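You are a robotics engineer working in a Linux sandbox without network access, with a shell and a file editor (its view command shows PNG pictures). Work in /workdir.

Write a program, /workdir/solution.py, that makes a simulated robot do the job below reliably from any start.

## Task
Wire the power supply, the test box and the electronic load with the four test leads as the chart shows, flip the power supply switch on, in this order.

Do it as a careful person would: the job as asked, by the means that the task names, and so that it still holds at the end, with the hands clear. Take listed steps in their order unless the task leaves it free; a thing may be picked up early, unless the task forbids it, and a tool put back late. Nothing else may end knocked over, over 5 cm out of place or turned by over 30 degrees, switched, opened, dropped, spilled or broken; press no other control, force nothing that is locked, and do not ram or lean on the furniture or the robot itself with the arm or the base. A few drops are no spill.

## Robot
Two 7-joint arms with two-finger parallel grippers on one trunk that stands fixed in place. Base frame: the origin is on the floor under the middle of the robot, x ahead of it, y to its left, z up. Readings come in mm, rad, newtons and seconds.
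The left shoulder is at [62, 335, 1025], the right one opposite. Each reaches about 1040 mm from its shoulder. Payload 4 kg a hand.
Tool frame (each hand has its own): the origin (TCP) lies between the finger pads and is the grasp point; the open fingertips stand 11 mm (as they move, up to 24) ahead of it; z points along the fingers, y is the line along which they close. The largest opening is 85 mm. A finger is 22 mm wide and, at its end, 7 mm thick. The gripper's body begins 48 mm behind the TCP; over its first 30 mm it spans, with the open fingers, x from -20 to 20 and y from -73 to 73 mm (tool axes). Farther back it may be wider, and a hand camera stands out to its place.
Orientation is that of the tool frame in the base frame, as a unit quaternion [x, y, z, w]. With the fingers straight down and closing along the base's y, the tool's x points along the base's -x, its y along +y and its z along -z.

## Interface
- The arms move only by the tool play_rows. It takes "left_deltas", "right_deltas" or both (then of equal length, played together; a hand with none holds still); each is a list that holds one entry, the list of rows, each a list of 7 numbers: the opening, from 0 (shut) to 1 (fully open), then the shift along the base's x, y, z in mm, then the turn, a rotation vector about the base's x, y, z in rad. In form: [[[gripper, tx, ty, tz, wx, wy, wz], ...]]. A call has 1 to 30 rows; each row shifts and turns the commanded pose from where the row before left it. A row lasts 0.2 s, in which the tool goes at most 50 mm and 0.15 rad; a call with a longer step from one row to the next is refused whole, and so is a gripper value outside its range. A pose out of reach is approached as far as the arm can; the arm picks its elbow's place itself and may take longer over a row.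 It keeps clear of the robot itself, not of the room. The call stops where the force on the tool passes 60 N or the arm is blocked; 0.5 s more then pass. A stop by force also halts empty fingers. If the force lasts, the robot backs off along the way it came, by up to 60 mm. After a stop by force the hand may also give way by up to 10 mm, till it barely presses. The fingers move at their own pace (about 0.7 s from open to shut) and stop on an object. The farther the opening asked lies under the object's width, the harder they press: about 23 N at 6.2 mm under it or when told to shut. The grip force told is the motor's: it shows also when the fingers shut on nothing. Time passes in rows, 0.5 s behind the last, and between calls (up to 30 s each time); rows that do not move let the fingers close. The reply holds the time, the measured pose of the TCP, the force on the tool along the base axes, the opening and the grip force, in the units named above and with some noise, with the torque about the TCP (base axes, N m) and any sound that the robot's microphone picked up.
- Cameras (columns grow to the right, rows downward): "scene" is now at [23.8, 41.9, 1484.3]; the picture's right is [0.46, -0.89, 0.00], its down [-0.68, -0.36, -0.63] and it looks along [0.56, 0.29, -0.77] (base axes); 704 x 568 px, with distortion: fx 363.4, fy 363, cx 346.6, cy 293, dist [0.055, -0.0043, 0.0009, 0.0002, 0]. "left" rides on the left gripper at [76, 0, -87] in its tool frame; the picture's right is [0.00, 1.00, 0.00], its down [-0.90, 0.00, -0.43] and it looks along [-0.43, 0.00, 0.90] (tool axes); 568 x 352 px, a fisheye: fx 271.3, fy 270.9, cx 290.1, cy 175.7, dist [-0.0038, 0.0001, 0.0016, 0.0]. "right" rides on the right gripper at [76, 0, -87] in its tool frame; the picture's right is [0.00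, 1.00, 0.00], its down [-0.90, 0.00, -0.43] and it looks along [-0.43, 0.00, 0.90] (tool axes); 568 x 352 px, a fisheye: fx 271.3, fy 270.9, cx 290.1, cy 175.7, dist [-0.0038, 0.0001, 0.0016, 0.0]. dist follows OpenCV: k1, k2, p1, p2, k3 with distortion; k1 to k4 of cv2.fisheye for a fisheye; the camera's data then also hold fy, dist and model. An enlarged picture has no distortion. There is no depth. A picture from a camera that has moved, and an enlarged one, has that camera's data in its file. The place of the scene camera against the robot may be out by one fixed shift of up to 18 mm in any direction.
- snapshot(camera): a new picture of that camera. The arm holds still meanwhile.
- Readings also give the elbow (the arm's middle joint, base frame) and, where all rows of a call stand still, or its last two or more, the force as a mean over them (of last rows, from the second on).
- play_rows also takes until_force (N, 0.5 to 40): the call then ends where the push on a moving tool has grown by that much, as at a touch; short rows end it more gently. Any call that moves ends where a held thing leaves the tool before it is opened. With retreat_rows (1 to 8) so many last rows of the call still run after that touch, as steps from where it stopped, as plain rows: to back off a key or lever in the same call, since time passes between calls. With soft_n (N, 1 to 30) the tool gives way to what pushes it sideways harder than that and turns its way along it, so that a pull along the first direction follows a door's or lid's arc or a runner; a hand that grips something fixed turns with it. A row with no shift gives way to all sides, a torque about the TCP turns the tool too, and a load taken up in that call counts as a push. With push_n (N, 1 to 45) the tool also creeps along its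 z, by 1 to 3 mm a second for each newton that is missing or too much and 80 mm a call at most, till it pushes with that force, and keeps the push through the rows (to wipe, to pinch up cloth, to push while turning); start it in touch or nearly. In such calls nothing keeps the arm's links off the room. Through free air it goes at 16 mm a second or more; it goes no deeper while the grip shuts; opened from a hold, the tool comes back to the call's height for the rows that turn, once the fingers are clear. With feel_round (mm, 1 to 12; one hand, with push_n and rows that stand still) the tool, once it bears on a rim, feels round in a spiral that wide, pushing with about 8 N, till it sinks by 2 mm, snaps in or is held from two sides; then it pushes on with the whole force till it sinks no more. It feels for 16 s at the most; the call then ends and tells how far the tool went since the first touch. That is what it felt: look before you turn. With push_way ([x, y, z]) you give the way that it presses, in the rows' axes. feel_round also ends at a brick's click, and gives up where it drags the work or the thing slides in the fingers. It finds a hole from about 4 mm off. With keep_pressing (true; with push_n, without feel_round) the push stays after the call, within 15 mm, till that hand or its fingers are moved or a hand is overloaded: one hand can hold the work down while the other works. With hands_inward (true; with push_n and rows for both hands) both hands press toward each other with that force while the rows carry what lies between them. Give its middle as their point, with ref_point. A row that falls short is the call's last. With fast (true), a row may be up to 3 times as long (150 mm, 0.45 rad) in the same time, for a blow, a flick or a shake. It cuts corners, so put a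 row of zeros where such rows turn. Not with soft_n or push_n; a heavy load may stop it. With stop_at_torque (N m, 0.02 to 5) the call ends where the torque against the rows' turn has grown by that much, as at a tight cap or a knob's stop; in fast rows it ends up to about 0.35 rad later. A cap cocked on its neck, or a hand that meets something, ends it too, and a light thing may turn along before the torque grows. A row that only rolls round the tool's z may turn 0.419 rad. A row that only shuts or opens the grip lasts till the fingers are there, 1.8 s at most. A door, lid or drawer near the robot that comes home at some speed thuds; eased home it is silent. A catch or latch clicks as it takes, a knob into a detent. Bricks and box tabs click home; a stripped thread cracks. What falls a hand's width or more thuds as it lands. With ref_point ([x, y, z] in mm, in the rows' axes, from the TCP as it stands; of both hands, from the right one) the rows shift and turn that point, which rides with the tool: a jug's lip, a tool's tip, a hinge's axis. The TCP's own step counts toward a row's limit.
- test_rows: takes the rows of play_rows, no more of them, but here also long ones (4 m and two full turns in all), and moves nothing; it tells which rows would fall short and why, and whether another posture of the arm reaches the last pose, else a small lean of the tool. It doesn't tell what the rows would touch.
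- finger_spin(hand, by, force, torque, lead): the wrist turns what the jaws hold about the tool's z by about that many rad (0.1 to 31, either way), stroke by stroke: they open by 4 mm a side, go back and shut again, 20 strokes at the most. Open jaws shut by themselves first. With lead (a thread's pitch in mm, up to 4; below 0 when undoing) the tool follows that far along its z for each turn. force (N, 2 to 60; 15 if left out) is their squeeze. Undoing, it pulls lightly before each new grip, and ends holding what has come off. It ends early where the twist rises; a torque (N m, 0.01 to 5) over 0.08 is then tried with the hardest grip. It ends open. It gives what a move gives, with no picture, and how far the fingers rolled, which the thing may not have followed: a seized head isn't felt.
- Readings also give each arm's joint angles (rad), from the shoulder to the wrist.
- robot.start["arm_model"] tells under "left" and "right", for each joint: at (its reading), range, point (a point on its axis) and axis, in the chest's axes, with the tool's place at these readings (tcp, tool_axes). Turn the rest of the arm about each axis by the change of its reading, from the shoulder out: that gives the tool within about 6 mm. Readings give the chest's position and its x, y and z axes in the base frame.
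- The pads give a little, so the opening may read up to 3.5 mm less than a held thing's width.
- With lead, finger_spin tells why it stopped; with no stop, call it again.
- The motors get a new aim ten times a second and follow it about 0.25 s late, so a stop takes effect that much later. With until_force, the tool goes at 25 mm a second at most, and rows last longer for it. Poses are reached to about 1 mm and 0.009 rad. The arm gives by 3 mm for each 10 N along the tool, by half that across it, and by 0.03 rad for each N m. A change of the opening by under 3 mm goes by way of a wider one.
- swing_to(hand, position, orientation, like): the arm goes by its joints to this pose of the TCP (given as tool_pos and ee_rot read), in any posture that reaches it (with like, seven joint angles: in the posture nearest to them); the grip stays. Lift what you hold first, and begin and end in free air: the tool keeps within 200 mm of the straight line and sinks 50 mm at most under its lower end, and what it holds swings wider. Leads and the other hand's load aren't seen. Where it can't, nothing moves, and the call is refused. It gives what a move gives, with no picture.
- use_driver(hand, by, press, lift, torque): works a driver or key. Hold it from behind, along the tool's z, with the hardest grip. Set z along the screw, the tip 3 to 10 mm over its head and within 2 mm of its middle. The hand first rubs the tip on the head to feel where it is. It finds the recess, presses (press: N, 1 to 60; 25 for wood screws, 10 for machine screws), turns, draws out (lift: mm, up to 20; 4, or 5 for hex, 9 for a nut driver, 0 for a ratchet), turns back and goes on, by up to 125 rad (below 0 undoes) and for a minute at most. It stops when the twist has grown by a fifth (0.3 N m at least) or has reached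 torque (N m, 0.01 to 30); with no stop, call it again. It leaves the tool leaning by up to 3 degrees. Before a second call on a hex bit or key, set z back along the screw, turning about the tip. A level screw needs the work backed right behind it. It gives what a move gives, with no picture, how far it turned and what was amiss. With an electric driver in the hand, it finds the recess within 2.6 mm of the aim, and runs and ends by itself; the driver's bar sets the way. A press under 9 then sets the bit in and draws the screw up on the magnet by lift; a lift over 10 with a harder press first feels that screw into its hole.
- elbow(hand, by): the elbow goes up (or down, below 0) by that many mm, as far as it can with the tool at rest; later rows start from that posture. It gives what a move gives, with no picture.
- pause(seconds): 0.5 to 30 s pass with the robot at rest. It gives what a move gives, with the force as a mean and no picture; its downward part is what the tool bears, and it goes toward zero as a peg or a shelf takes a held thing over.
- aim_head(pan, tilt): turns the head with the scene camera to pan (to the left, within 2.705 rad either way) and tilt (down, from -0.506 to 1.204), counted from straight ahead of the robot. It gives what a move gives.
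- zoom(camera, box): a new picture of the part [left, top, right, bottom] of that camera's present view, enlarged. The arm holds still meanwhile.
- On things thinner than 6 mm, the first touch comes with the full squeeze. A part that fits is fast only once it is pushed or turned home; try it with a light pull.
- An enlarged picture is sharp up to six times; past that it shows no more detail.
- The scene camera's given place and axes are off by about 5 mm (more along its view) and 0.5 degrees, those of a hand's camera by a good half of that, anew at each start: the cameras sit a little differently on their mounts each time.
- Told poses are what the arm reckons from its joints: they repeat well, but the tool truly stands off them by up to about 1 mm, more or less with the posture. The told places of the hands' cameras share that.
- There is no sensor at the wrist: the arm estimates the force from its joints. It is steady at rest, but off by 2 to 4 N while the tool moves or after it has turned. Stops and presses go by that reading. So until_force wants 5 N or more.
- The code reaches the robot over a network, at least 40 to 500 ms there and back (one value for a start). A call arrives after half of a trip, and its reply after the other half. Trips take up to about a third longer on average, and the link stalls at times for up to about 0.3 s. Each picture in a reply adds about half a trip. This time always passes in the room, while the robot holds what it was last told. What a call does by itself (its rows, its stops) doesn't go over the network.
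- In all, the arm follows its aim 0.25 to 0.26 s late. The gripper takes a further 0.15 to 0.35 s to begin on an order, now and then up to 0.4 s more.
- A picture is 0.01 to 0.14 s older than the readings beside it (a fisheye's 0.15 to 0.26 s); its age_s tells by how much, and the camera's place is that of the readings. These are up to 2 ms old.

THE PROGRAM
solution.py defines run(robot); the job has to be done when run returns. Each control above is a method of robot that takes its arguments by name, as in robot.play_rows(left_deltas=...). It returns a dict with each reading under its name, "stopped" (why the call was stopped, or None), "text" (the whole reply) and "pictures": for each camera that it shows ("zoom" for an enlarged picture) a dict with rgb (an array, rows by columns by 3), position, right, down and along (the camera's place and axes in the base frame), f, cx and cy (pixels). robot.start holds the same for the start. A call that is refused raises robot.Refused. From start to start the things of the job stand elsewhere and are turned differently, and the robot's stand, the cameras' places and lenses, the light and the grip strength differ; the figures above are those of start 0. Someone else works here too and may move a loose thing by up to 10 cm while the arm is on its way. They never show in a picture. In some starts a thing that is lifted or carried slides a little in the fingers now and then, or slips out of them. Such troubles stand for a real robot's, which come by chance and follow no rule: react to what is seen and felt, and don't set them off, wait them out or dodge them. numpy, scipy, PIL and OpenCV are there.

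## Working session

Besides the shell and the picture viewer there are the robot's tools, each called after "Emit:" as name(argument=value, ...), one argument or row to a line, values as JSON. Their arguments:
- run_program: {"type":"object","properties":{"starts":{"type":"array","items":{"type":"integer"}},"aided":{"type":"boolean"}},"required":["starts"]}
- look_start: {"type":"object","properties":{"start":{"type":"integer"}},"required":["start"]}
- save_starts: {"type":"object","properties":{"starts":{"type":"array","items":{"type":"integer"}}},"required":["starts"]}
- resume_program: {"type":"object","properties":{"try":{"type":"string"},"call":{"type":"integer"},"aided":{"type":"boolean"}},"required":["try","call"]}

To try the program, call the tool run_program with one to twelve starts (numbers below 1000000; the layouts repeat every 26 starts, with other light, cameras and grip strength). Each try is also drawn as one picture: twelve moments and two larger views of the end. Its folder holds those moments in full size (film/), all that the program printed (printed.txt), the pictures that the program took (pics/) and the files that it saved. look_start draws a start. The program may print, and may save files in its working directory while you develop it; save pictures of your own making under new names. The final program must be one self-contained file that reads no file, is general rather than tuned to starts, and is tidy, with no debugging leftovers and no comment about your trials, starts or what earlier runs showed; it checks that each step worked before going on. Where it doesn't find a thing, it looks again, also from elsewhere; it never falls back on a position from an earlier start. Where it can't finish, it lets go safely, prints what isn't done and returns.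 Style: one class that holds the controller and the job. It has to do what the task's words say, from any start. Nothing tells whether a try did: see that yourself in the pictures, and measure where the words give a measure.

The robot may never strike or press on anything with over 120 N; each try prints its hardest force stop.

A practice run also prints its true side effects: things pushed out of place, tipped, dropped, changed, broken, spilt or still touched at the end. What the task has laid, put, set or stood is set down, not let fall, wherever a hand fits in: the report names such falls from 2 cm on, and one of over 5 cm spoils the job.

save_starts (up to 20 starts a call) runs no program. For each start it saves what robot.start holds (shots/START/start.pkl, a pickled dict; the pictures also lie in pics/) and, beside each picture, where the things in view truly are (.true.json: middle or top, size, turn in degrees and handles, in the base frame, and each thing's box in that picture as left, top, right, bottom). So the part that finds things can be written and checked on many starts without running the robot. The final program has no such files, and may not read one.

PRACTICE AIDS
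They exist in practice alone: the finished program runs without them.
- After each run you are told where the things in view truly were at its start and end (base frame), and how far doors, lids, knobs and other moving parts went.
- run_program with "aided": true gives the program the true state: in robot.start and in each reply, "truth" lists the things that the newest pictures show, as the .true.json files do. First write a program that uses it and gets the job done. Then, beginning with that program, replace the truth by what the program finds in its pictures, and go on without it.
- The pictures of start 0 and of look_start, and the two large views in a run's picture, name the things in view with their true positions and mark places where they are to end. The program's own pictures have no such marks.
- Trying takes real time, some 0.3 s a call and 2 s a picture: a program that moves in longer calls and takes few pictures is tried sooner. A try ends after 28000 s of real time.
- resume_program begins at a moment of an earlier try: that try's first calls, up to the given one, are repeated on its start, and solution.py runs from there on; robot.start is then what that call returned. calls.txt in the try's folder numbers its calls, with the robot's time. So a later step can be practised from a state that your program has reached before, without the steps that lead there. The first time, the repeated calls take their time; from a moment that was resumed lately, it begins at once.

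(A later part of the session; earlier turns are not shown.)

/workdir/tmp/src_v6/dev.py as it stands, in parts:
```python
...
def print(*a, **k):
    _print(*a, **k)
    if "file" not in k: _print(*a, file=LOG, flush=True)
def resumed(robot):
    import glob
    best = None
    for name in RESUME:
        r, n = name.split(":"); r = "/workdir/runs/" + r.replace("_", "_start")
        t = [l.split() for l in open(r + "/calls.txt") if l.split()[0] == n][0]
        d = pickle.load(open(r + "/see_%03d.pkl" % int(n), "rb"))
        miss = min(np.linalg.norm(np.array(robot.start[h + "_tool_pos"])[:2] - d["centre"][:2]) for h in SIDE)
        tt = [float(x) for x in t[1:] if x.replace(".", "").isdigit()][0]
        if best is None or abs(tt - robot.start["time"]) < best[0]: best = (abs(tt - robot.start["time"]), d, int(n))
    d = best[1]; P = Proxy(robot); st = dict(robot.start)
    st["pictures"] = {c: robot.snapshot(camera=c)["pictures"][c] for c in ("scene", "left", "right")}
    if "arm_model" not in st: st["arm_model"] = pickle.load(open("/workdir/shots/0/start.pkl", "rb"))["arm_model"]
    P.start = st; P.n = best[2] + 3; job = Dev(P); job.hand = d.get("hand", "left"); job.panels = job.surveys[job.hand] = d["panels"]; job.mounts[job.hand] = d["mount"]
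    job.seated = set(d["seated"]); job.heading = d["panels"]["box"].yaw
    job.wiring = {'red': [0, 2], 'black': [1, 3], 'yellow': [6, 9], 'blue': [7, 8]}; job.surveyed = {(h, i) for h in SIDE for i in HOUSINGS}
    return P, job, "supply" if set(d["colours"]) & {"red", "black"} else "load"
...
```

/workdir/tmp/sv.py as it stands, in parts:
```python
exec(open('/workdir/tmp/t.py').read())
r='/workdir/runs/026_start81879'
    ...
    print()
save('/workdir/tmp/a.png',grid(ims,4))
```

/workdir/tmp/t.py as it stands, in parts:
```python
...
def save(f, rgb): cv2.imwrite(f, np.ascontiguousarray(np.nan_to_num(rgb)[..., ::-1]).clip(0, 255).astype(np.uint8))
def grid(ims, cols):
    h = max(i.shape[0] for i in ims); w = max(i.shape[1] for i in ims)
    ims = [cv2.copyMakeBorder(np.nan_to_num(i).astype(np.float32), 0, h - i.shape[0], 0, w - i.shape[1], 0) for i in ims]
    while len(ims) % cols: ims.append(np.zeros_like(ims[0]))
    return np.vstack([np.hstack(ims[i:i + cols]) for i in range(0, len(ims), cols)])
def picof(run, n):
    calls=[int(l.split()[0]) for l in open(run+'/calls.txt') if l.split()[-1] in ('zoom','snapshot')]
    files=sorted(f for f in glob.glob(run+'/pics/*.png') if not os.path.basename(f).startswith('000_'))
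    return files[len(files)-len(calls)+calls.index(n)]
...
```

Emit:
run_program(
  starts=[130083,131150,132213,133280,134351,135419,136487,137556,138623,139691,140758,141825],
  aided=false,
)

```text
start 130083: the program ran to its end; ended at 508 s after 353 calls; force stops 0; side effects: none; picture: runs/028_start130083/film.png
truly, at the start (base frame, mm): black test lead middle [499.0, 170.0, 743.0]; black plug middle [605.0, 170.0, 746.0], turned -107.0 degrees; black plug middle [593.0, 109.0, 746.0], turned -107.0 degrees; red test lead middle [477.0, 14.0, 743.0]; red plug middle [586.0, 44.0, 746.0], turned -90.0 degrees; red plug middle [578.0, -18.0, 746.0], turned -90.0 degrees; blue test lead middle [461.0, -119.0, 743.0]; blue plug middle [553.0, -64.0, 746.0], turned -76.0 degrees; blue plug middle [572.0, -123.0, 746.0], turned -76.0 degrees; yellow test lead middle [497.0, -260.0, 743.0]; yellow plug middle [600.0, -216.0, 746.0], turned -83.0 degrees; yellow plug middle [602.0, -278.0, 746.0], turned -83.0 degrees; power supply switch middle [694.0, 229.0, 782.0], turned to -12.0 degrees (shut -12.0, open 12.0); new tip middle [535.0, 355.0, 783.0], turned -90.0 degrees; burnt tip middle [615.0, 355.0, 783.0], turned -90.0 degrees; tip stand middle [575.0, 355.0, 751.0], turned 0.0 degrees
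truly, at the end (base frame, mm): black test lead middle [579.0, 107.0, 763.0]; black plug middle [683.0, 155.0, 782.0], turned -91.0 degrees; black plug middle [669.0, 26.0, 782.0], turned -90.0 degrees; red test lead middle [578.0, 123.0, 764.0]; red plug middle [684.0, 195.0, 782.0], turned -91.0 degrees; red plug middle [669.0, 60.0, 782.0], turned -90.0 degrees; blue test lead middle [577.0, -159.0, 763.0]; blue plug middle [669.0, -110.0, 782.0], turned -90.0 degrees; blue plug middle [686.0, -198.0, 782.0], turned -91.0 degrees; yellow test lead middle [582.0, -161.0, 762.0]; yellow plug middle [669.0, -76.0, 782.0], turned -90.0 degrees; yellow plug middle [685.0, -238.0, 782.0], turned -91.0 degrees; power supply switch middle [694.0, 228.0, 782.0], turned to 12.0 degrees (shut -12.0, open 12.0); new tip middle [535.0, 355.0, 783.0], turned -90.0 degrees; sleeve nut middle [490.0, 450.0, 747.0], turned -90.0 degrees; tip sleeve middle [490.0, 520.0, 760.0], turned -90.0 degrees
truly, parts that move: power supply switch turns from -12 (shut) to 12 (open) degrees: -12 at the start, -12 to 12 on the way, 12 at the end

start 131150: the program ran to its end; ended at 462 s after 341 calls; force stops 0; side effects: none; picture: runs/028_start131150/film.png
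truly, at the start (base frame, mm): black test lead middle [448.0, 118.0, 743.0]; black plug middle [544.0, 163.0, 746.0], turned -82.0 degrees; black plug middle [559.0, 102.0, 746.0], turned -82.0 degrees; red test lead middle [446.0, 31.0, 743.0]; red plug middle [558.0, 28.0, 746.0], turned -107.0 degrees; red plug middle [532.0, -29.0, 746.0], turned -107.0 degrees; blue test lead middle [474.0, -108.0, 743.0]; blue plug middle [581.0, -104.0, 746.0], turned -105.0 degrees; blue plug middle [569.0, -165.0, 746.0], turned -105.0 degrees; yellow test lead middle [434.0, -257.0, 743.0]; yellow plug middle [533.0, -206.0, 746.0], turned -79.0 degrees; yellow plug middle [539.0, -268.0, 746.0], turned -79.0 degrees; power supply switch middle [628.0, 171.0, 782.0], turned to -12.0 degrees (shut -12.0, open 12.0); new tip middle [485.0, 305.0, 783.0], turned -90.0 degrees; burnt tip middle [565.0, 305.0, 783.0], turned -90.0 degrees; tip stand middle [525.0, 305.0, 751.0], turned 0.0 degrees
truly, at the end (base frame, mm): black test lead middle [520.0, 46.0, 764.0]; black plug middle [619.0, 96.0, 782.0], turned -90.0 degrees; black plug middle [618.0, -27.0, 782.0], turned -90.0 degrees; red test lead middle [521.0, 61.0, 763.0]; red plug middle [619.0, 136.0, 782.0], turned -90.0 degrees; red plug middle [618.0, 7.0, 782.0], turned -90.0 degrees; blue test lead middle [517.0, -204.0, 762.0]; blue plug middle [618.0, -163.0, 782.0], turned -90.0 degrees; blue plug middle [619.0, -246.0, 782.0], turned -90.0 degrees; yellow test lead middle [522.0, -211.0, 764.0]; yellow plug middle [618.0, -129.0, 782.0], turned -90.0 degrees; yellow plug middle [619.0, -286.0, 782.0], turned -90.0 degrees; power supply switch middle [628.0, 170.0, 782.0], turned to 12.0 degrees (shut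 -12.0, open 12.0); tip sleeve middle [440.0, 470.0, 760.0], turned -90.0 degrees; sleeve nut middle [440.0, 400.0, 747.0], turned -90.0 degrees; new tip middle [485.0, 305.0, 783.0], turned -90.0 degrees
truly, parts that move: power supply switch turns from -12 (shut) to 12 (open) degrees: -12 at the start, -12 to 12 on the way, 12 at the end

start 132213: the program ran to its end; ended at 480 s after 340 calls; force stops 0; side effects: none; picture: runs/028_start132213/film.png
truly, at the start (base frame, mm): black test lead middle [443.0, 320.0, 743.0]; black plug middle [549.0, 307.0, 746.0], turned -114.0 degrees; black plug middle [529.0, 248.0, 746.0], turned -114.0 degrees; red test lead middle [473.0, 199.0, 743.0]; red plug middle [586.0, 201.0, 746.0], turned -104.0 degrees; red plug middle [563.0, 143.0, 746.0], turned -104.0 degrees; blue test lead middle [447.0, 25.0, 743.0]; blue plug middle [552.0, 39.0, 746.0], turned -99.0 degrees; blue plug middle [546.0, -22.0, 746.0], turned -99.0 degrees; yellow test lead middle [440.0, -125.0, 743.0]; yellow plug middle [549.0, -99.0, 746.0], turned -93.0 degrees; yellow plug middle [540.0, -161.0, 746.0], turned -93.0 degrees; power supply switch middle [640.0, 317.0, 782.0], turned to -12.0 degrees (shut -12.0, open 12.0); new tip middle [485.0, 455.0, 783.0], turned -90.0 degrees; burnt tip middle [565.0, 455.0, 783.0], turned -90.0 degrees; tip stand middle [525.0, 455.0, 751.0], turned 0.0 degrees
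truly, at the end (base frame, mm): black test lead middle [530.0, 199.0, 765.0]; black plug middle [637.0, 242.0, 782.0], turned -86.0 degrees; black plug middle [619.0, 126.0, 782.0], turned -90.0 degrees; red test lead middle [528.0, 212.0, 763.0]; red plug middle [634.0, 282.0, 782.0], turned -86.0 degrees; red plug middle [619.0, 160.0, 782.0], turned -90.0 degrees; blue test lead middle [521.0, -56.0, 762.0]; blue plug middle [618.0, -10.0, 782.0], turned -90.0 degrees; blue plug middle [625.0, -105.0, 782.0], turned -89.0 degrees; yellow test lead middle [526.0, -66.0, 766.0]; yellow plug middle [619.0, 24.0, 782.0], turned -90.0 degrees; yellow plug middle [625.0, -145.0, 782.0], turned -90.0 degrees; power supply switch middle [641.0, 316.0, 782.0], turned to 12.0 degrees (shut -12.0, open 12.0); new tip middle [485.0, 455.0, 783.0], turned -90.0 degrees; screw terminal middle [490.0, -475.0, 757.0], turned 90.0 degrees; burnt tip middle [565.0, 455.0, 783.0], turned -90.0 degrees
truly, parts that move: power supply switch turns from -12 (shut) to 12 (open) degrees: -12 at the start, -12 to 12 on the way, 12 at the end

start 133280: the program ran to its end; ended at 560 s after 351 calls; force stops 0; side effects: none; picture: runs/028_start133280/film.png
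truly, at the start (base frame, mm): black test lead middle [490.0, 123.0, 743.0]; black plug middle [587.0, 166.0, 746.0], turned -84.0 degrees; black plug middle [600.0, 105.0, 746.0], turned -84.0 degrees; red test lead middle [528.0, 31.0, 743.0]; red plug middle [638.0, 56.0, 746.0], turned -93.0 degrees; red plug middle [627.0, -5.0, 746.0], turned -93.0 degrees; blue test lead middle [495.0, -147.0, 743.0]; blue plug middle [567.0, -68.0, 746.0], turned -59.0 degrees; blue plug middle [602.0, -119.0, 746.0], turned -59.0 degrees; yellow test lead middle [467.0, -234.0, 743.0]; yellow plug middle [576.0, -208.0, 746.0], turned -92.0 degrees; yellow plug middle [567.0, -269.0, 746.0], turned -92.0 degrees; power supply switch middle [676.0, 222.0, 782.0], turned to -12.0 degrees (shut -12.0, open 12.0); new tip middle [535.0, 355.0, 783.0], turned -90.0 degrees; burnt tip middle [615.0, 355.0, 783.0], turned -90.0 degrees; tip stand middle [575.0, 355.0, 751.0], turned 0.0 degrees
truly, at the end (base frame, mm): black test lead middle [579.0, 96.0, 763.0]; black plug middle [667.0, 148.0, 782.0], turned -90.0 degrees; black plug middle [690.0, 33.0, 782.0], turned -94.0 degrees; red test lead middle [582.0, 111.0, 766.0]; red plug middle [667.0, 188.0, 782.0], turned -90.0 degrees; red plug middle [692.0, 67.0, 782.0], turned -93.0 degrees; blue test lead middle [574.0, -146.0, 762.0]; blue plug middle [681.0, -103.0, 782.0], turned -93.0 degrees; blue plug middle [669.0, -196.0, 782.0], turned -90.0 degrees; yellow test lead middle [581.0, -150.0, 764.0]; yellow plug middle [683.0, -69.0, 782.0], turned -93.0 degrees; yellow plug middle [669.0, -236.0, 782.0], turned -90.0 degrees; power supply switch middle [676.0, 221.0, 782.0], turned to 12.0 degrees (shut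 -12.0, open 12.0); new tip middle [535.0, 355.0, 783.0], turned -90.0 degrees; sleeve nut middle [490.0, 450.0, 747.0], turned -90.0 degrees; tip sleeve middle [490.0, 520.0, 760.0], turned -90.0 degrees
truly, parts that move: power supply switch turns from -12 (shut) to 12 (open) degrees: -12 at the start, -12 to 12 on the way, 12 at the end

start 134351: the program ran to its end; ended at 726 s after 402 calls; force stops 0; side effects: none; picture: runs/028_start134351/film.png
truly, at the start (base frame, mm): black test lead middle [493.0, 147.0, 744.0]; black plug middle [591.0, 191.0, 746.0], turned -81.0 degrees; black plug middle [602.0, 132.0, 747.0], turned -83.0 degrees; red test lead middle [502.0, 84.0, 744.0]; red plug middle [609.0, 45.0, 746.0], turned -124.0 degrees; red plug middle [565.0, 1.0, 746.0], turned -126.0 degrees; blue test lead middle [478.0, -86.0, 743.0]; blue plug middle [577.0, -47.0, 746.0], turned -85.0 degrees; blue plug middle [586.0, -108.0, 746.0], turned -85.0 degrees; yellow test lead middle [406.0, -198.0, 742.0]; yellow plug middle [507.0, -151.0, 746.0], turned -81.0 degrees; yellow plug middle [511.0, -213.0, 746.0], turned -81.0 degrees; power supply switch middle [676.0, 217.0, 782.0], turned to -12.0 degrees (shut -12.0, open 12.0); electronic load middle [770.0, -222.0, 792.0], turned -91.0 degrees; new tip middle [535.0, 355.0, 783.0], turned -90.0 degrees; test box middle [750.0, -26.0, 801.0], turned -88.0 degrees
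truly, at the end (base frame, mm): black test lead middle [567.0, 92.0, 763.0]; black plug middle [669.0, 143.0, 782.0], turned -89.0 degrees; black plug middle [662.0, 22.0, 782.0], turned -88.0 degrees; red test lead middle [569.0, 107.0, 760.0]; red plug middle [668.0, 183.0, 782.0], turned -89.0 degrees; red plug middle [661.0, 55.0, 782.0], turned -88.0 degrees; blue test lead middle [577.0, -164.0, 764.0]; blue plug middle [667.0, -114.0, 782.0], turned -87.0 degrees; blue plug middle [689.0, -195.0, 782.0], turned -91.0 degrees; yellow test lead middle [581.0, -165.0, 762.0]; yellow plug middle [667.0, -80.0, 782.0], turned -87.0 degrees; yellow plug middle [688.0, -235.0, 782.0], turned -91.0 degrees; power supply switch middle [676.0, 216.0, 782.0], turned to 12.0 degrees (shut -12.0, open 12.0); sleeve nut middle [490.0, 450.0, 747.0], turned -90.0 degrees; tip sleeve middle [490.0, 520.0, 760.0], turned -90.0 degrees; new tip middle [535.0, 355.0, 783.0], turned -90.0 degrees
truly, parts that move: power supply switch turns from -12 (shut) to 12 (open) degrees: -12 at the start, -12 to 12 on the way, 12 at the end
Looking again: the black plug does not lie free where it was seen.

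start 135419: the program ran to its end; ended at 617 s after 348 calls; force stops 0; side effects: none; picture: runs/028_start135419/film.png
truly, at the start (base frame, mm): black test lead middle [463.0, 213.0, 743.0]; black plug middle [565.0, 243.0, 746.0], turned -91.0 degrees; black plug middle [570.0, 181.0, 746.0], turned -91.0 degrees; red test lead middle [459.0, 49.0, 743.0]; red plug middle [571.0, 54.0, 746.0], turned -103.0 degrees; red plug middle [549.0, -5.0, 746.0], turned -103.0 degrees; blue test lead middle [366.0, -65.0, 742.0]; blue plug middle [468.0, -33.0, 746.0], turned -90.0 degrees; blue plug middle [472.0, -95.0, 746.0], turned -90.0 degrees; yellow test lead middle [432.0, -301.0, 743.0]; yellow plug middle [503.0, -214.0, 746.0], turned -55.0 degrees; yellow plug middle [533.0, -269.0, 746.0], turned -55.0 degrees; power supply switch middle [628.0, 220.0, 782.0], turned to -12.0 degrees (shut -12.0, open 12.0); new tip middle [485.0, 355.0, 783.0], turned -90.0 degrees; burnt tip middle [565.0, 355.0, 783.0], turned -90.0 degrees; tip stand middle [525.0, 355.0, 751.0], turned 0.0 degrees
truly, at the end (base frame, mm): black test lead middle [519.0, 88.0, 762.0]; black plug middle [619.0, 146.0, 782.0], turned -90.0 degrees; black plug middle [619.0, 26.0, 782.0], turned -90.0 degrees; red test lead middle [519.0, 121.0, 764.0]; red plug middle [619.0, 186.0, 782.0], turned -90.0 degrees; red plug middle [619.0, 60.0, 782.0], turned -90.0 degrees; blue test lead middle [525.0, -162.0, 764.0]; blue plug middle [619.0, -110.0, 782.0], turned -90.0 degrees; blue plug middle [632.0, -202.0, 782.0], turned -89.0 degrees; yellow test lead middle [531.0, -166.0, 763.0]; yellow plug middle [618.0, -76.0, 782.0], turned -90.0 degrees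; yellow plug middle [633.0, -242.0, 782.0], turned -89.0 degrees; power supply switch middle [628.0, 220.0, 782.0], turned to 12.0 degrees (shut -12.0, open 12.0); new tip middle [485.0, 355.0, 783.0], turned -90.0 degrees; sleeve nut middle [440.0, 450.0, 747.0], turned -90.0 degrees; tip sleeve middle [440.0, 520.0, 760.0], turned -90.0 degrees
truly, parts that move: power supply switch turns from -12 (shut) to 12 (open) degrees: -12 at the start, -12 to 12 on the way, 12 at the end

start 136487: the program ran to its end; ended at 539 s after 381 calls; force stops 0; side effects: none; picture: runs/028_start136487/film.png
truly, at the start (base frame, mm): black test lead middle [495.0, 231.0, 743.0]; black plug middle [593.0, 273.0, 746.0], turned -84.0 degrees; black plug middle [605.0, 212.0, 746.0], turned -84.0 degrees; red test lead middle [519.0, 124.0, 743.0]; red plug middle [625.0, 161.0, 746.0], turned -86.0 degrees; red plug middle [621.0, 99.0, 746.0], turned -86.0 degrees; blue test lead middle [506.0, -51.0, 743.0]; blue plug middle [582.0, 25.0, 746.0], turned -62.0 degrees; blue plug middle [614.0, -29.0, 746.0], turned -62.0 degrees; yellow test lead middle [434.0, -95.0, 744.0]; yellow plug middle [542.0, -119.0, 747.0], turned -113.0 degrees; yellow plug middle [511.0, -170.0, 746.0], turned -121.0 degrees; power supply switch middle [693.0, 278.0, 782.0], turned to -12.0 degrees (shut -12.0, open 12.0); new tip middle [535.0, 405.0, 783.0], turned -90.0 degrees; burnt tip middle [615.0, 405.0, 783.0], turned -90.0 degrees; tip stand middle [575.0, 405.0, 751.0], turned 0.0 degrees
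truly, at the end (base frame, mm): black test lead middle [574.0, 146.0, 765.0]; black plug middle [678.0, 204.0, 782.0], turned -95.0 degrees; black plug middle [669.0, 76.0, 782.0], turned -90.0 degrees; red test lead middle [577.0, 181.0, 762.0]; red plug middle [681.0, 244.0, 782.0], turned -94.0 degrees; red plug middle [669.0, 110.0, 782.0], turned -90.0 degrees; blue test lead middle [577.0, -107.0, 763.0]; blue plug middle [669.0, -60.0, 782.0], turned -90.0 degrees; blue plug middle [687.0, -146.0, 782.0], turned -93.0 degrees; yellow test lead middle [580.0, -111.0, 764.0]; yellow plug middle [669.0, -26.0, 782.0], turned -90.0 degrees; yellow plug middle [684.0, -186.0, 782.0], turned -93.0 degrees; power supply switch middle [693.0, 277.0, 782.0], turned to 12.0 degrees (shut -12.0, open 12.0); new tip middle [535.0, 405.0, 783.0], turned -90.0 degrees; sleeve nut middle [490.0, 500.0, 747.0], turned -90.0 degrees; screw terminal middle [540.0, -525.0, 757.0], turned 90.0 degrees
truly, parts that move: power supply switch turns from -12 (shut) to 12 (open) degrees: -12 at the start, -12 to 12 on the way, 12 at the end
Looking again: the black plug does not lie free where it was seen.

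start 137556: the program ran to its end; ended at 557 s after 341 calls; force stops 0; side effects: none; picture: runs/028_start137556/film.png
truly, at the start (base frame, mm): black test lead middle [463.0, 211.0, 743.0]; black plug middle [568.0, 220.0, 746.0], turned -102.0 degrees; black plug middle [561.0, 158.0, 746.0], turned -102.0 degrees; red test lead middle [442.0, 102.0, 743.0]; red plug middle [554.0, 102.0, 746.0], turned -106.0 degrees; red plug middle [530.0, 44.0, 746.0], turned -106.0 degrees; blue test lead middle [450.0, -73.0, 743.0]; blue plug middle [547.0, -30.0, 746.0], turned -83.0 degrees; blue plug middle [559.0, -91.0, 746.0], turned -83.0 degrees; yellow test lead middle [432.0, -220.0, 743.0]; yellow plug middle [529.0, -164.0, 746.0], turned -76.0 degrees; yellow plug middle [539.0, -225.0, 746.0], turned -76.0 degrees; power supply switch middle [628.0, 270.0, 782.0], turned to -12.0 degrees (shut -12.0, open 12.0); new tip middle [485.0, 405.0, 783.0], turned -90.0 degrees; burnt tip middle [565.0, 405.0, 783.0], turned -90.0 degrees; tip stand middle [525.0, 405.0, 751.0], turned 0.0 degrees
truly, at the end (base frame, mm): black test lead middle [520.0, 147.0, 763.0]; black plug middle [617.0, 196.0, 782.0], turned -90.0 degrees; black plug middle [619.0, 76.0, 782.0], turned -90.0 degrees; red test lead middle [520.0, 162.0, 765.0]; red plug middle [619.0, 236.0, 782.0], turned -90.0 degrees; red plug middle [619.0, 110.0, 782.0], turned -90.0 degrees; blue test lead middle [526.0, -109.0, 762.0]; blue plug middle [619.0, -60.0, 782.0], turned -90.0 degrees; blue plug middle [634.0, -155.0, 782.0], turned -89.0 degrees; yellow test lead middle [531.0, -118.0, 767.0]; yellow plug middle [619.0, -26.0, 782.0], turned -90.0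 degrees; yellow plug middle [634.0, -195.0, 782.0], turned -89.0 degrees; power supply switch middle [628.0, 270.0, 782.0], turned to 12.0 degrees (shut -12.0, open 12.0); new tip middle [485.0, 405.0, 783.0], turned -90.0 degrees; sleeve nut middle [440.0, 500.0, 747.0], turned -90.0 degrees; screw terminal middle [490.0, -525.0, 757.0], turned 90.0 degrees
truly, parts that move: power supply switch turns from -12 (shut) to 12 (open) degrees: -12 at the start, -12 to 12 on the way, 12 at the end

start 138623: the program ran to its end; ended at 523 s after 349 calls; force stops 0; side effects: none; picture: runs/028_start138623/film.png
truly, at the start (base frame, mm): black test lead middle [498.0, 281.0, 743.0]; black plug middle [600.0, 252.0, 746.0], turned -123.0 degrees; black plug middle [572.0, 197.0, 746.0], turned -123.0 degrees; red test lead middle [469.0, 60.0, 743.0]; red plug middle [549.0, 132.0, 746.0], turned -56.0 degrees; red plug middle [577.0, 76.0, 746.0], turned -56.0 degrees; blue test lead middle [414.0, -17.0, 742.0]; blue plug middle [514.0, 21.0, 746.0], turned -86.0 degrees; blue plug middle [522.0, -41.0, 746.0], turned -86.0 degrees; yellow test lead middle [499.0, -144.0, 743.0]; yellow plug middle [608.0, -169.0, 746.0], turned -119.0 degrees; yellow plug middle [573.0, -220.0, 746.0], turned -119.0 degrees; power supply switch middle [678.0, 271.0, 782.0], turned to -12.0 degrees (shut -12.0, open 12.0); new tip middle [535.0, 405.0, 783.0], turned -90.0 degrees; burnt tip middle [615.0, 405.0, 783.0], turned -90.0 degrees; tip stand middle [575.0, 405.0, 751.0], turned 0.0 degrees
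truly, at the end (base frame, mm): black test lead middle [583.0, 141.0, 763.0]; black plug middle [669.0, 196.0, 782.0], turned -90.0 degrees; black plug middle [693.0, 72.0, 782.0], turned -90.0 degrees; red test lead middle [583.0, 157.0, 767.0]; red plug middle [669.0, 236.0, 782.0], turned -90.0 degrees; red plug middle [693.0, 106.0, 782.0], turned -89.0 degrees; blue test lead middle [580.0, -96.0, 765.0]; blue plug middle [694.0, -64.0, 782.0], turned -90.0 degrees; blue plug middle [669.0, -146.0, 782.0], turned -90.0 degrees; yellow test lead middle [585.0, -103.0, 762.0]; yellow plug middle [693.0, -30.0, 782.0], turned -90.0 degrees; yellow plug middle [669.0, -186.0, 782.0], turned -90.0 degrees; power supply switch middle [678.0, 270.0, 782.0], turned to 12.0 degrees (shut -12.0, open 12.0); new tip middle [535.0, 405.0, 783.0], turned -90.0 degrees; sleeve nut middle [490.0, 500.0, 747.0], turned -90.0 degrees; tip sleeve middle [490.0, 570.0, 760.0], turned -90.0 degrees
truly, parts that move: power supply switch turns from -12 (shut) to 12 (open) degrees: -12 at the start, -12 to 12 on the way, 12 at the end

start 139691: the program ran to its end; ended at 517 s after 351 calls; force stops 0; side effects: none; picture: runs/028_start139691/film.png
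truly, at the start (base frame, mm): black test lead middle [495.0, 75.0, 743.0]; black plug middle [587.0, 127.0, 746.0], turned -78.0 degrees; black plug middle [606.0, 68.0, 746.0], turned -78.0 degrees; red test lead middle [497.0, -78.0, 743.0]; red plug middle [577.0, 2.0, 746.0], turned -60.0 degrees; red plug middle [600.0, -56.0, 746.0], turned -61.0 degrees; blue test lead middle [492.0, -200.0, 743.0]; blue plug middle [573.0, -131.0, 746.0], turned -66.0 degrees; blue plug middle [602.0, -185.0, 746.0], turned -68.0 degrees; yellow test lead middle [487.0, -279.0, 744.0]; yellow plug middle [585.0, -241.0, 746.0], turned -87.0 degrees; yellow plug middle [599.0, -300.0, 746.0], turned -86.0 degrees; power supply switch middle [691.0, 171.0, 782.0], turned to -12.0 degrees (shut -12.0, open 12.0); new tip middle [535.0, 305.0, 783.0], turned -90.0 degrees; burnt tip middle [615.0, 305.0, 783.0], turned -90.0 degrees; tip stand middle [575.0, 305.0, 751.0], turned 0.0 degrees
truly, at the end (base frame, mm): black test lead middle [577.0, 52.0, 763.0]; black plug middle [680.0, 97.0, 782.0], turned -92.0 degrees; black plug middle [669.0, -24.0, 782.0], turned -90.0 degrees; red test lead middle [576.0, 68.0, 764.0]; red plug middle [681.0, 137.0, 782.0], turned -91.0 degrees; red plug middle [669.0, 10.0, 782.0], turned -90.0 degrees; blue test lead middle [570.0, -203.0, 762.0]; blue plug middle [669.0, -160.0, 782.0], turned -90.0 degrees; blue plug middle [672.0, -250.0, 782.0], turned -91.0 degrees; yellow test lead middle [574.0, -210.0, 766.0]; yellow plug middle [669.0, -126.0, 782.0], turned -90.0 degrees; yellow plug middle [671.0, -290.0, 782.0], turned -91.0 degrees; power supply switch middle [691.0, 170.0, 782.0], turned to 12.0 degrees (shut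 -12.0, open 12.0); tip sleeve middle [490.0, 470.0, 760.0], turned -90.0 degrees; sleeve nut middle [490.0, 400.0, 747.0], turned -90.0 degrees; new tip middle [535.0, 305.0, 783.0], turned -90.0 degrees
truly, parts that move: power supply switch turns from -12 (shut) to 12 (open) degrees: -12 at the start, -12 to 12 on the way, 12 at the end

start 140758: the program ran to its end; ended at 612 s after 412 calls; force stops 0; side effects: none; picture: runs/028_start140758/film.png
truly, at the start (base frame, mm): black test lead middle [514.0, 214.0, 744.0]; black plug middle [618.0, 241.0, 746.0], turned -92.0 degrees; black plug middle [618.0, 181.0, 746.0], turned -90.0 degrees; red test lead middle [526.0, 145.0, 744.0]; red plug middle [638.0, 129.0, 746.0], turned -112.0 degrees; red plug middle [605.0, 75.0, 746.0], turned -115.0 degrees; blue test lead middle [469.0, -115.0, 743.0]; blue plug middle [558.0, -56.0, 746.0], turned -74.0 degrees; blue plug middle [579.0, -114.0, 746.0], turned -74.0 degrees; yellow test lead middle [440.0, -260.0, 743.0]; yellow plug middle [525.0, -187.0, 746.0], turned -65.0 degrees; yellow plug middle [545.0, -246.0, 746.0], turned -65.0 degrees; power supply switch middle [690.0, 227.0, 782.0], turned to -12.0 degrees (shut -12.0, open 12.0); new tip middle [535.0, 355.0, 783.0], turned -90.0 degrees; burnt tip middle [615.0, 355.0, 783.0], turned -90.0 degrees; tip stand middle [575.0, 355.0, 751.0], turned 0.0 degrees
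truly, at the end (base frame, mm): black test lead middle [579.0, 95.0, 764.0]; black plug middle [688.0, 152.0, 782.0], turned -85.0 degrees; black plug middle [669.0, 26.0, 782.0], turned -90.0 degrees; red test lead middle [578.0, 127.0, 763.0]; red plug middle [684.0, 192.0, 782.0], turned -85.0 degrees; red plug middle [669.0, 60.0, 782.0], turned -90.0 degrees; blue test lead middle [568.0, -156.0, 762.0]; blue plug middle [669.0, -110.0, 782.0], turned -90.0 degrees; blue plug middle [669.0, -196.0, 782.0], turned -90.0 degrees; yellow test lead middle [573.0, -155.0, 763.0]; yellow plug middle [669.0, -76.0, 782.0], turned -90.0 degrees; yellow plug middle [669.0, -236.0, 782.0], turned -90.0 degrees; power supply switch middle [690.0, 226.0, 782.0], turned to 12.0 degrees (shut -12.0, open 12.0); new tip middle [535.0, 355.0, 783.0], turned -90.0 degrees; sleeve nut middle [490.0, 450.0, 747.0], turned -90.0 degrees; tip sleeve middle [490.0, 520.0, 760.0], turned -90.0 degrees
truly, parts that move: power supply switch turns from -12 (shut) to 12 (open) degrees: -12 at the start, -12 to 12 on the way, 12 at the end

start 141825: the program ran to its end; ended at 512 s after 351 calls; force stops 0; side effects: none; picture: runs/028_start141825/film.png
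truly, at the start (base frame, mm): black test lead middle [504.0, 203.0, 743.0]; black plug middle [607.0, 228.0, 746.0], turned -93.0 degrees; black plug middle [610.0, 166.0, 746.0], turned -93.0 degrees; red test lead middle [507.0, 19.0, 743.0]; red plug middle [603.0, 77.0, 746.0], turned -74.0 degrees; red plug middle [612.0, 15.0, 746.0], turned -74.0 degrees; blue test lead middle [420.0, -91.0, 742.0]; blue plug middle [511.0, -35.0, 746.0], turned -76.0 degrees; blue plug middle [530.0, -94.0, 746.0], turned -76.0 degrees; yellow test lead middle [497.0, -199.0, 743.0]; yellow plug middle [605.0, -170.0, 746.0], turned -91.0 degrees; yellow plug middle [598.0, -232.0, 746.0], turned -91.0 degrees; power supply switch middle [694.0, 221.0, 782.0], turned to -12.0 degrees (shut -12.0, open 12.0); new tip middle [535.0, 355.0, 783.0], turned -90.0 degrees; burnt tip middle [615.0, 355.0, 783.0], turned -90.0 degrees; electronic load middle [750.0, -222.0, 792.0], turned -90.0 degrees
truly, at the end (base frame, mm): black test lead middle [583.0, 102.0, 766.0]; black plug middle [694.0, 146.0, 782.0], turned -84.0 degrees; black plug middle [669.0, 26.0, 782.0], turned -90.0 degrees; red test lead middle [581.0, 115.0, 763.0]; red plug middle [689.0, 186.0, 782.0], turned -84.0 degrees; red plug middle [669.0, 60.0, 782.0], turned -90.0 degrees; blue test lead middle [568.0, -153.0, 763.0]; blue plug middle [669.0, -110.0, 782.0], turned -90.0 degrees; blue plug middle [669.0, -196.0, 782.0], turned -90.0 degrees; yellow test lead middle [573.0, -159.0, 764.0]; yellow plug middle [669.0, -76.0, 782.0], turned -90.0 degrees; yellow plug middle [669.0, -236.0, 782.0], turned -90.0 degrees; power supply switch middle [694.0, 221.0, 782.0], turned to 12.0 degrees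 (shut -12.0, open 12.0); new tip middle [535.0, 355.0, 783.0], turned -90.0 degrees; sleeve nut middle [490.0, 450.0, 747.0], turned -90.0 degrees; tip sleeve middle [490.0, 520.0, 760.0], turned -90.0 degrees
truly, parts that move: power supply switch turns from -12 (shut) to 12 (open) degrees: -12 at the start, -12 to 12 on the way, 12 at the end
```

```bash
cd /workdir && cmp solution.py tmp/final_v6.py && cat > tmp/last.py <<'EOF'
exec(open('/workdir/tmp/t.py').read())
ims=[]
for r in sys.argv[1:]:
    r=glob.glob('/workdir/runs/'+r.replace('_','_start'))[0]
    calls=[int(l.split()[0]) for l in open(r+'/calls.txt') if l.split()[-1]=='zoom']
    for n in calls[-5:]:
        im=cv2.imread(picof(r,n))[...,::-1]; im=cv2.resize(im,(320,320),interpolation=cv2.INTER_AREA).copy()
        cv2.putText(im,r[-6:]+' #%d'%n,(4,16),0,0.5,(255,255,0),1); ims.append(im)
save('/workdir/tmp/a.png',grid(ims,5))
EOF
python3 tmp/last.py 028_137556 028_135419; grep -h "SOCKET" runs/02[2467]_*/log.txt | awk '$9>0.5{g=$7; n++; h[sprintf("%.0f",g)]++} END{for(k in h) print "gap",k,h[k]}' | sort -k2n; grep -h " push " runs/02[2467]_*/log.txt | awk '{print $5}' | sort | uniq -c; grep -h " push " runs/027_*/log.txt | cut -c1-120 | head -12
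```

```text
gap -2 1
gap -1 20
gap -0 584
gap 0 79
gap 1 50
gap 2 7
gap 4 1
    292 True
[#51 t76 l] push True 4.1/2 3.9/8 3.5/10 2.9/13 -0.8/9* -1.3/12* -1.2/1*
[#82 t118 l] push True 5.1/-1 4.9/8 4.3/9 1.5/7 -0.1/8* -0.1/10* -0.1/2*
[#112 t158 l] push True 5.0/-1 5.1/6 4.9/10 4.1/12 0.9/8* 0.3/10* 0.2/-2*
[#142 t196 l] push True 4.9/1 4.8/7 4.2/11 2.1/10 0.5/9* -0.6/12* -0.6/1*
[#204 t288 r] push True 5.4/-0 5.4/6 4.6/9 2.5/8 0.4/8* 0.4/13* 0.4/-1*
[#234 t328 r] push True 5.1/1 5.0/8 4.1/11 2.0/8 0.1/8* 0.0/11* -0.0/3*
[#279 t396 r] push True 6.6/0 6.3/8 5.9/9 4.8/11 1.5/9* 1.0/12* 1.0/1*
[#309 t437 r] push True 5.2/1 5.3/8 5.0/10 4.4/12 0.5/9* 0.5/11* 0.4/1*
[#53 t78 l] push True 6.1/-1 5.9/6 5.4/8 2.9/8 1.2/8* 0.7/10* 0.7/-1*
[#84 t119 l] push True 6.8/0 6.5/5 6.1/6 5.5/9 2.6/8* 1.1/10* 1.1/2*
[#115 t159 l] push True 6.9/2 6.8/7 6.2/9 5.5/11 2.4/7* 1.2/8* 1.2/13* 1.1/2*
[#146 t199 l] push True 5.1/0 5.1/6 4.9/9 4.2/11 0.7/8* 0.2/11* 0.2/-1*
```

View /workdir/tmp/a.png

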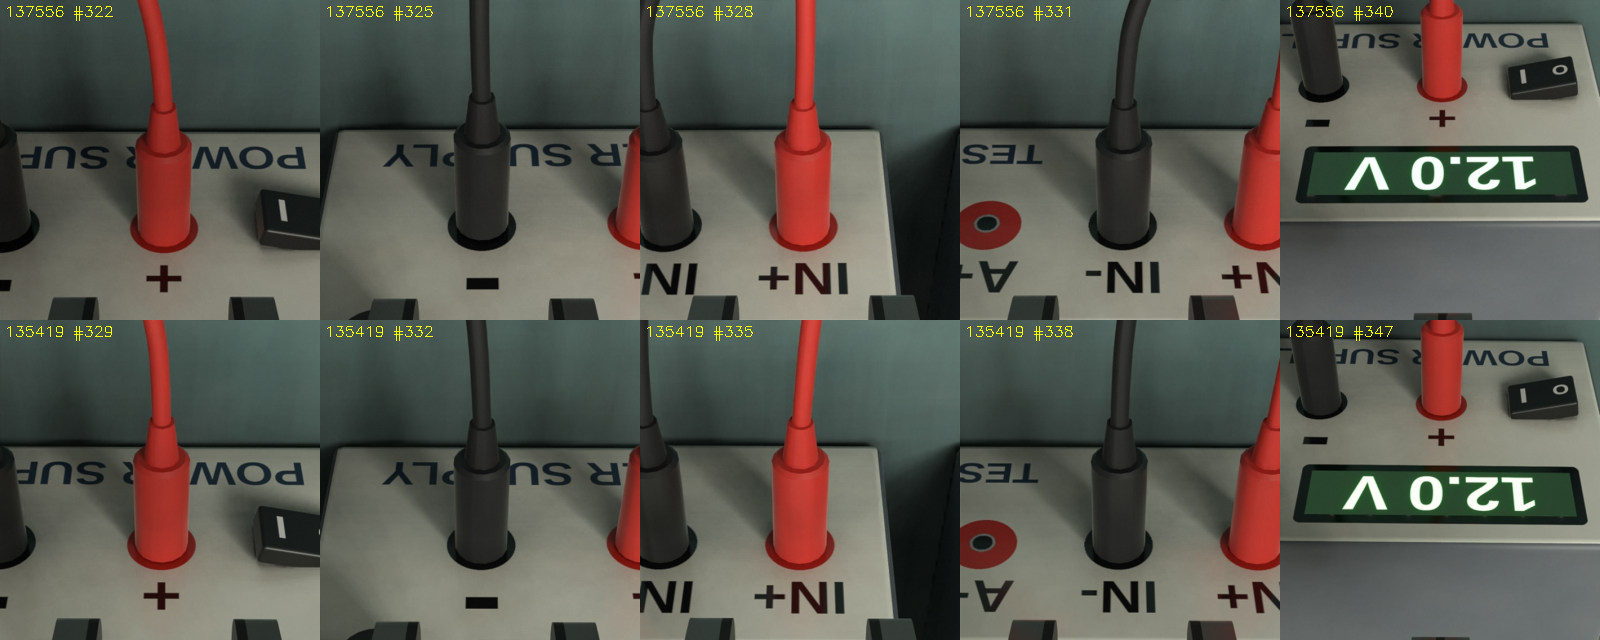

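```bash
cd /workdir && cat > tmp/gaps.py <<'EOF'
import glob,re,sys,numpy as np
rows=[]
for r in sorted(sum((glob.glob('/workdir/runs/%s_*'%a) for a in sys.argv[1:]),[])):
    push=None; first={}
    for l in open(r+'/log.txt'):
        if 'PLUG_IN' in l: s=int(l.split()[-1])
        if ' push ' in l: push=l.split('push')[1].split()[1:]
        m=re.search(r'SOCKET (\d) gap (\S+) q (\S+)',l)
        if m and float(m[3])>0.5:
            k=int(m[1])
            if push and k==s: first[k]=[r[-10:],k,float(m[2]),None,push]; rows.append(first[k]); push=None
            elif k in first: first[k][3]=float(m[2])
g=np.array([x[2] for x in rows]); print(len(g),np.percentile(g,[5,50,80,90,95,99,100]), 'peak force',np.percentile([max(float(p.strip('*').split('/')[1]) for p in x[4]) for x in rows],[5,50,95,100]))
for x in rows:
    if x[2]>=1.0 or (x[3] or 0)>=1.0: print(*x[:4],*x[4][-5:])
EOF
python3 tmp/gaps.py 022 024 026 027
```

```text
292 [-0.4   -0.2   -0.     0.2    0.69   1.018  1.6  ] peak force [ 9. 11. 13. 17.]
2_start137 8 -0.2 1.0 6.2/9 3.5/9 2.6/9* 1.3/10* 1.3/0*
2_start137 7 0.8 1.0 6.0/7 5.8/11 4.9/13 2.1/11* 2.2/-2*
2_start139 1 -0.0 4.0 6.0/8 5.4/9 1.4/7* 1.2/8* 1.2/-1*
2_start139 1 -0.2 1.6 6.4/8 6.2/11 5.1/13 1.4/11* 1.4/-1*
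2_start151 8 1.0 1.0 6.4/8 5.5/11 5.0/13 1.8/10* 1.8/-4*
2_start154 1 1.4 0.8 5.1/4 4.8/7 4.5/9 1.7/8* 1.6/-1*
2_start156 7 -0.8 1.0 5.3/9 4.9/10 2.1/9 0.7/10* 0.7/1*
4_start159 7 -0.0 1.8 5.2/8 3.0/7 1.2/6* 0.8/7* 0.8/-1*
4_start160 8 0.2 1.6 4.3/10 3.8/11 0.6/10* -0.4/12* -0.3/1*
4_start165 8 1.0 1.0 6.1/6 5.9/9 3.6/10 2.1/10* 1.8/-0*
4_start167 0 1.0 0.8 5.4/7 5.1/10 4.5/12 1.5/9* 1.6/1*
4_start167 7 1.6 0.8 7.6/5 7.0/8 5.7/13 3.0/11* 3.1/-1*
start79006 8 1.2 1.6 5.3/8 4.6/9 4.1/12 1.2/9* 1.3/-1*
start79951 2 0.6 1.0 5.0/6 4.8/9 4.2/11 1.2/10* 1.2/-2*
start81879 2 1.0 1.2 5.8/8 4.9/11 2.8/11 1.3/11* 1.2/1*
start81879 8 0.8 1.4 5.6/10 5.1/11 1.1/8* 1.0/10* 1.0/-0*
start87660 9 0.6 1.0 6.0/6 5.7/9 3.6/10 1.7/9* 1.7/0*
start87660 8 0.2 1.2 4.7/8 2.1/7 0.2/8* 0.1/11* 0.1/-2*
start82842 8 1.0 0.8 4.7/10 4.0/12 3.7/15 0.9/11* 0.6/1*
```

```bash
cd /workdir && cmp solution.py tmp/final_v6.py && echo same && wc -l solution.py && grep -n "def push_home" -A75 solution.py && grep -n "SAFE_PUSH" solution.py && cat build.sh
```

```text
same
1231 solution.py
1081:    def push_home(self, socket, target):
1082-        """Pushes a plug till it snaps in and bottoms, too lightly to shift the instrument; tells whether it snapped."""
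1083-        ahead = level_axes(self.approach(socket)[0])[:, 0]
1084-        rest, aim = self.force(), self.pose()[0] @ ahead
1085-        for push in [4.0] + [2.0] * 10:
1086-            before, load = self.pose()[0] @ ahead, self.force() - rest
1087-            self.step(push * ahead + RELIEF * (load - (load @ ahead) * ahead))
1088-            aim += push
1089-            lag = aim - self.pose()[0] @ ahead
1090-            pressure = ((rest - self.force()) @ ahead + lag / GIVE) / 2
1091-            sliding = self.pose()[0] @ ahead - before > 0.7
1092-            most = 8.0 if self.snapped else SAFE_PUSH[SOCKETS[socket][0]]
1093-            if pressure > most + 2 * sliding or self.gap(target, FINGER_CORNER, ahead) < 0:
1094-                break
1095-        self.step(-GIVE * max(pressure, 0.0) * ahead)
1096-        return self.snapped
1097-
1098-    def see_socket(self, socket):
1099-        """How far the plug in a socket stands out; None if there is no plug."""
1100-        yaw = self.approach(socket)[0]
1101-        for turn in (0.0, 0.25, -0.25):
1102-            self.face(socket_point(self.panels, socket, out=20), 190, yaw + turn, TILT, slope=-0.06)
1103-            view = self.look(socket_point(self.panels, socket, out=20), 36)
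1104-            self.track(view, socket, 0.3)
1105-            gap, quality = plug_in_socket(view, socket_point(self.panels, socket), yaw)
1106-            if quality > 0.5:
1107-                return gap
1108-            if self.track(view, socket, 0.8) is not None:
1109-                break
1110-        return None
1111-
1112-    def pull_out(self, socket, gap):
1113-        """Grips the plug that stands so far out of a socket, and pulls it right out."""
1114-        yaw, lean = self.approach(socket)
1115-        ahead, axes = level_axes(yaw)[:, 0], tool_axes(yaw, TILT, lean)
1116-        target = socket_point(self.panels, socket)
1117-        place = target - (gap + 2) * ahead - axes @ WELL_HELD.front
1118-        self.openings[self.hand] = NARROW_OPENING - 1
1119-        self.move(place - 45 * axes[:, 2], axes)
1120-        if not self.reach(place, pace=5, until_force=8):
1121-            raise Failed("a plug cannot be reached in its socket")
1122-        self.put_back = self.on_table(target - 90 * ahead) - level_axes(yaw) @ HOLD, tool_axes(yaw, TILT)
1123-        self.grip(0.0)
1124-        self.step((gap - STANDOFF) * ahead, pace=3)
1125-
1126-    def confirm(self, socket):
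1127-        """Notes whether a socket has its plug; one that stands out is pulled and plugged in again."""
1128-        self.seated.discard(socket)
1129-        for _ in range(3):
1130-            gap = self.see_socket(socket)
1131-            if gap is None:
1132-                return
1133-            if gap < 2.8:
1134-                return self.seated.add(socket)
1135-            self.pull_out(socket, gap)
1136-            self.plug_in(socket)
1137-        raise Failed("a plug does not stay in its socket")
1138-
1139-    def plug_next(self, empty):
1140-        """Fills one of the empty sockets, if need be after drawing its plug out from among the leads."""
1141-        balked = None
1142-        for behind, least in ((20, 20), (20, 40), (20, 60), (80, 40), (130, 60), (20, 80), (50, 20)):
1143-            moves = plan_moves(self.find_loose_plugs(empty), self.wiring, self.seated, self.panels)
1144-            if not moves:
1145-                raise Failed(f"no loose {' or '.join(set(empty.values()))} plug is to be seen")
1146-            plug, socket = moves[0]
1147-            if not plug.free or balked and np.linalg.norm(balked.front - plug.front) < 10:
1148-                self.draw_out(plug, behind, least)
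1149-            elif self.pick_up(plug):
1150-                self.plug_in(socket)
1151-                self.last_seen[plug.colour] = [p for p in self.last_seen[plug.colour] if p is not plug]
1152-                return self.confirm(socket)
1153-            balked = plug if plug.free else None
1154-            if self.in_doubt:
1155-                return
1156-        raise Failed(f"the {plug.colour} plug cannot be picked up")
40:SAFE_PUSH = {"supply": 17.0, "box": 14.5, "load": 17.0}  # newtons that leave an instrument in its place
1092:            most = 8.0 if self.snapped else SAFE_PUSH[SOCKETS[socket][0]]
#!/bin/sh
cd /workdir
if [ "$1" = dev ]; then cat src/p*.py src/dev.py > solution.py; else cat src/p*.py > solution.py; fi
python3 -m py_compile solution.py && wc -l solution.py
```

```bash
cd /workdir && cat tmp/gaps.py && cat tmp/brief.py | head -80 && ls
```

```text
import glob,re,sys,numpy as np
rows=[]
for r in sorted(sum((glob.glob('/workdir/runs/%s_*'%a) for a in sys.argv[1:]),[])):
    push=None; first={}
    for l in open(r+'/log.txt'):
        if 'PLUG_IN' in l: s=int(l.split()[-1])
        if ' push ' in l: push=l.split('push')[1].split()[1:]
        m=re.search(r'SOCKET (\d) gap (\S+) q (\S+)',l)
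        if m and float(m[3])>0.5:
            k=int(m[1])
            if push and k==s: first[k]=[r[-10:],k,float(m[2]),None,push]; rows.append(first[k]); push=None
            elif k in first: first[k][3]=float(m[2])
g=np.array([x[2] for x in rows]); print(len(g),np.percentile(g,[5,50,80,90,95,99,100]), 'peak force',np.percentile([max(float(p.strip('*').split('/')[1]) for p in x[4]) for x in rows],[5,50,95,100]))
for x in rows:
    if x[2]>=1.0 or (x[3] or 0)>=1.0: print(*x[:4],*x[4][-5:])
import sys,glob,re
for a in sys.argv[1:]:
  for r in sorted(glob.glob('/workdir/runs/'+(a.replace('_','_start') if '_' in a else a+'_*'))):
    print('==',r.split('/')[-1]); L=open(r+'/log.txt').read().splitlines(); sock=None
    for l in L:
        show=False
        if 'PLUG_IN' in l: sock=l.split()[-1]
        if any(k in l for k in ('MOVED','Trying','Looking','SHORT','Not done','Traceback','Error','pop','thud','blocked','DRAW','grip at','60 N','PULL','FLIPPED')): show=True
        if ' push ' in l:
            f=[float(x.strip('*').split('/')[1]) for x in l.split('push')[1].split()[1:]]
            show = '*' not in l or max(f)>15.5 or 'True' not in l
        if 'SOCKET' in l:
            m=re.search(r'gap (\S+) q (\S+)',l); show=float(m[1])>2.2 or float(m[2])<0.58
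        if 'held slip' in l:
            n=[float(x) for x in re.findall(r'-?\d+\.\d*',l.split('slip')[1])]
            show=abs(n[0])>3 or abs(n[1])>2 or abs(n[2])>2.5 or abs(n[3])>2.5 or abs(n[4])>4 or n[5]<0.65
        if show: print('  s%s'%sock,l.strip()[:170])
__pycache__
build.sh
pics
runs
shots
solution.py
src
start0
tmp
```

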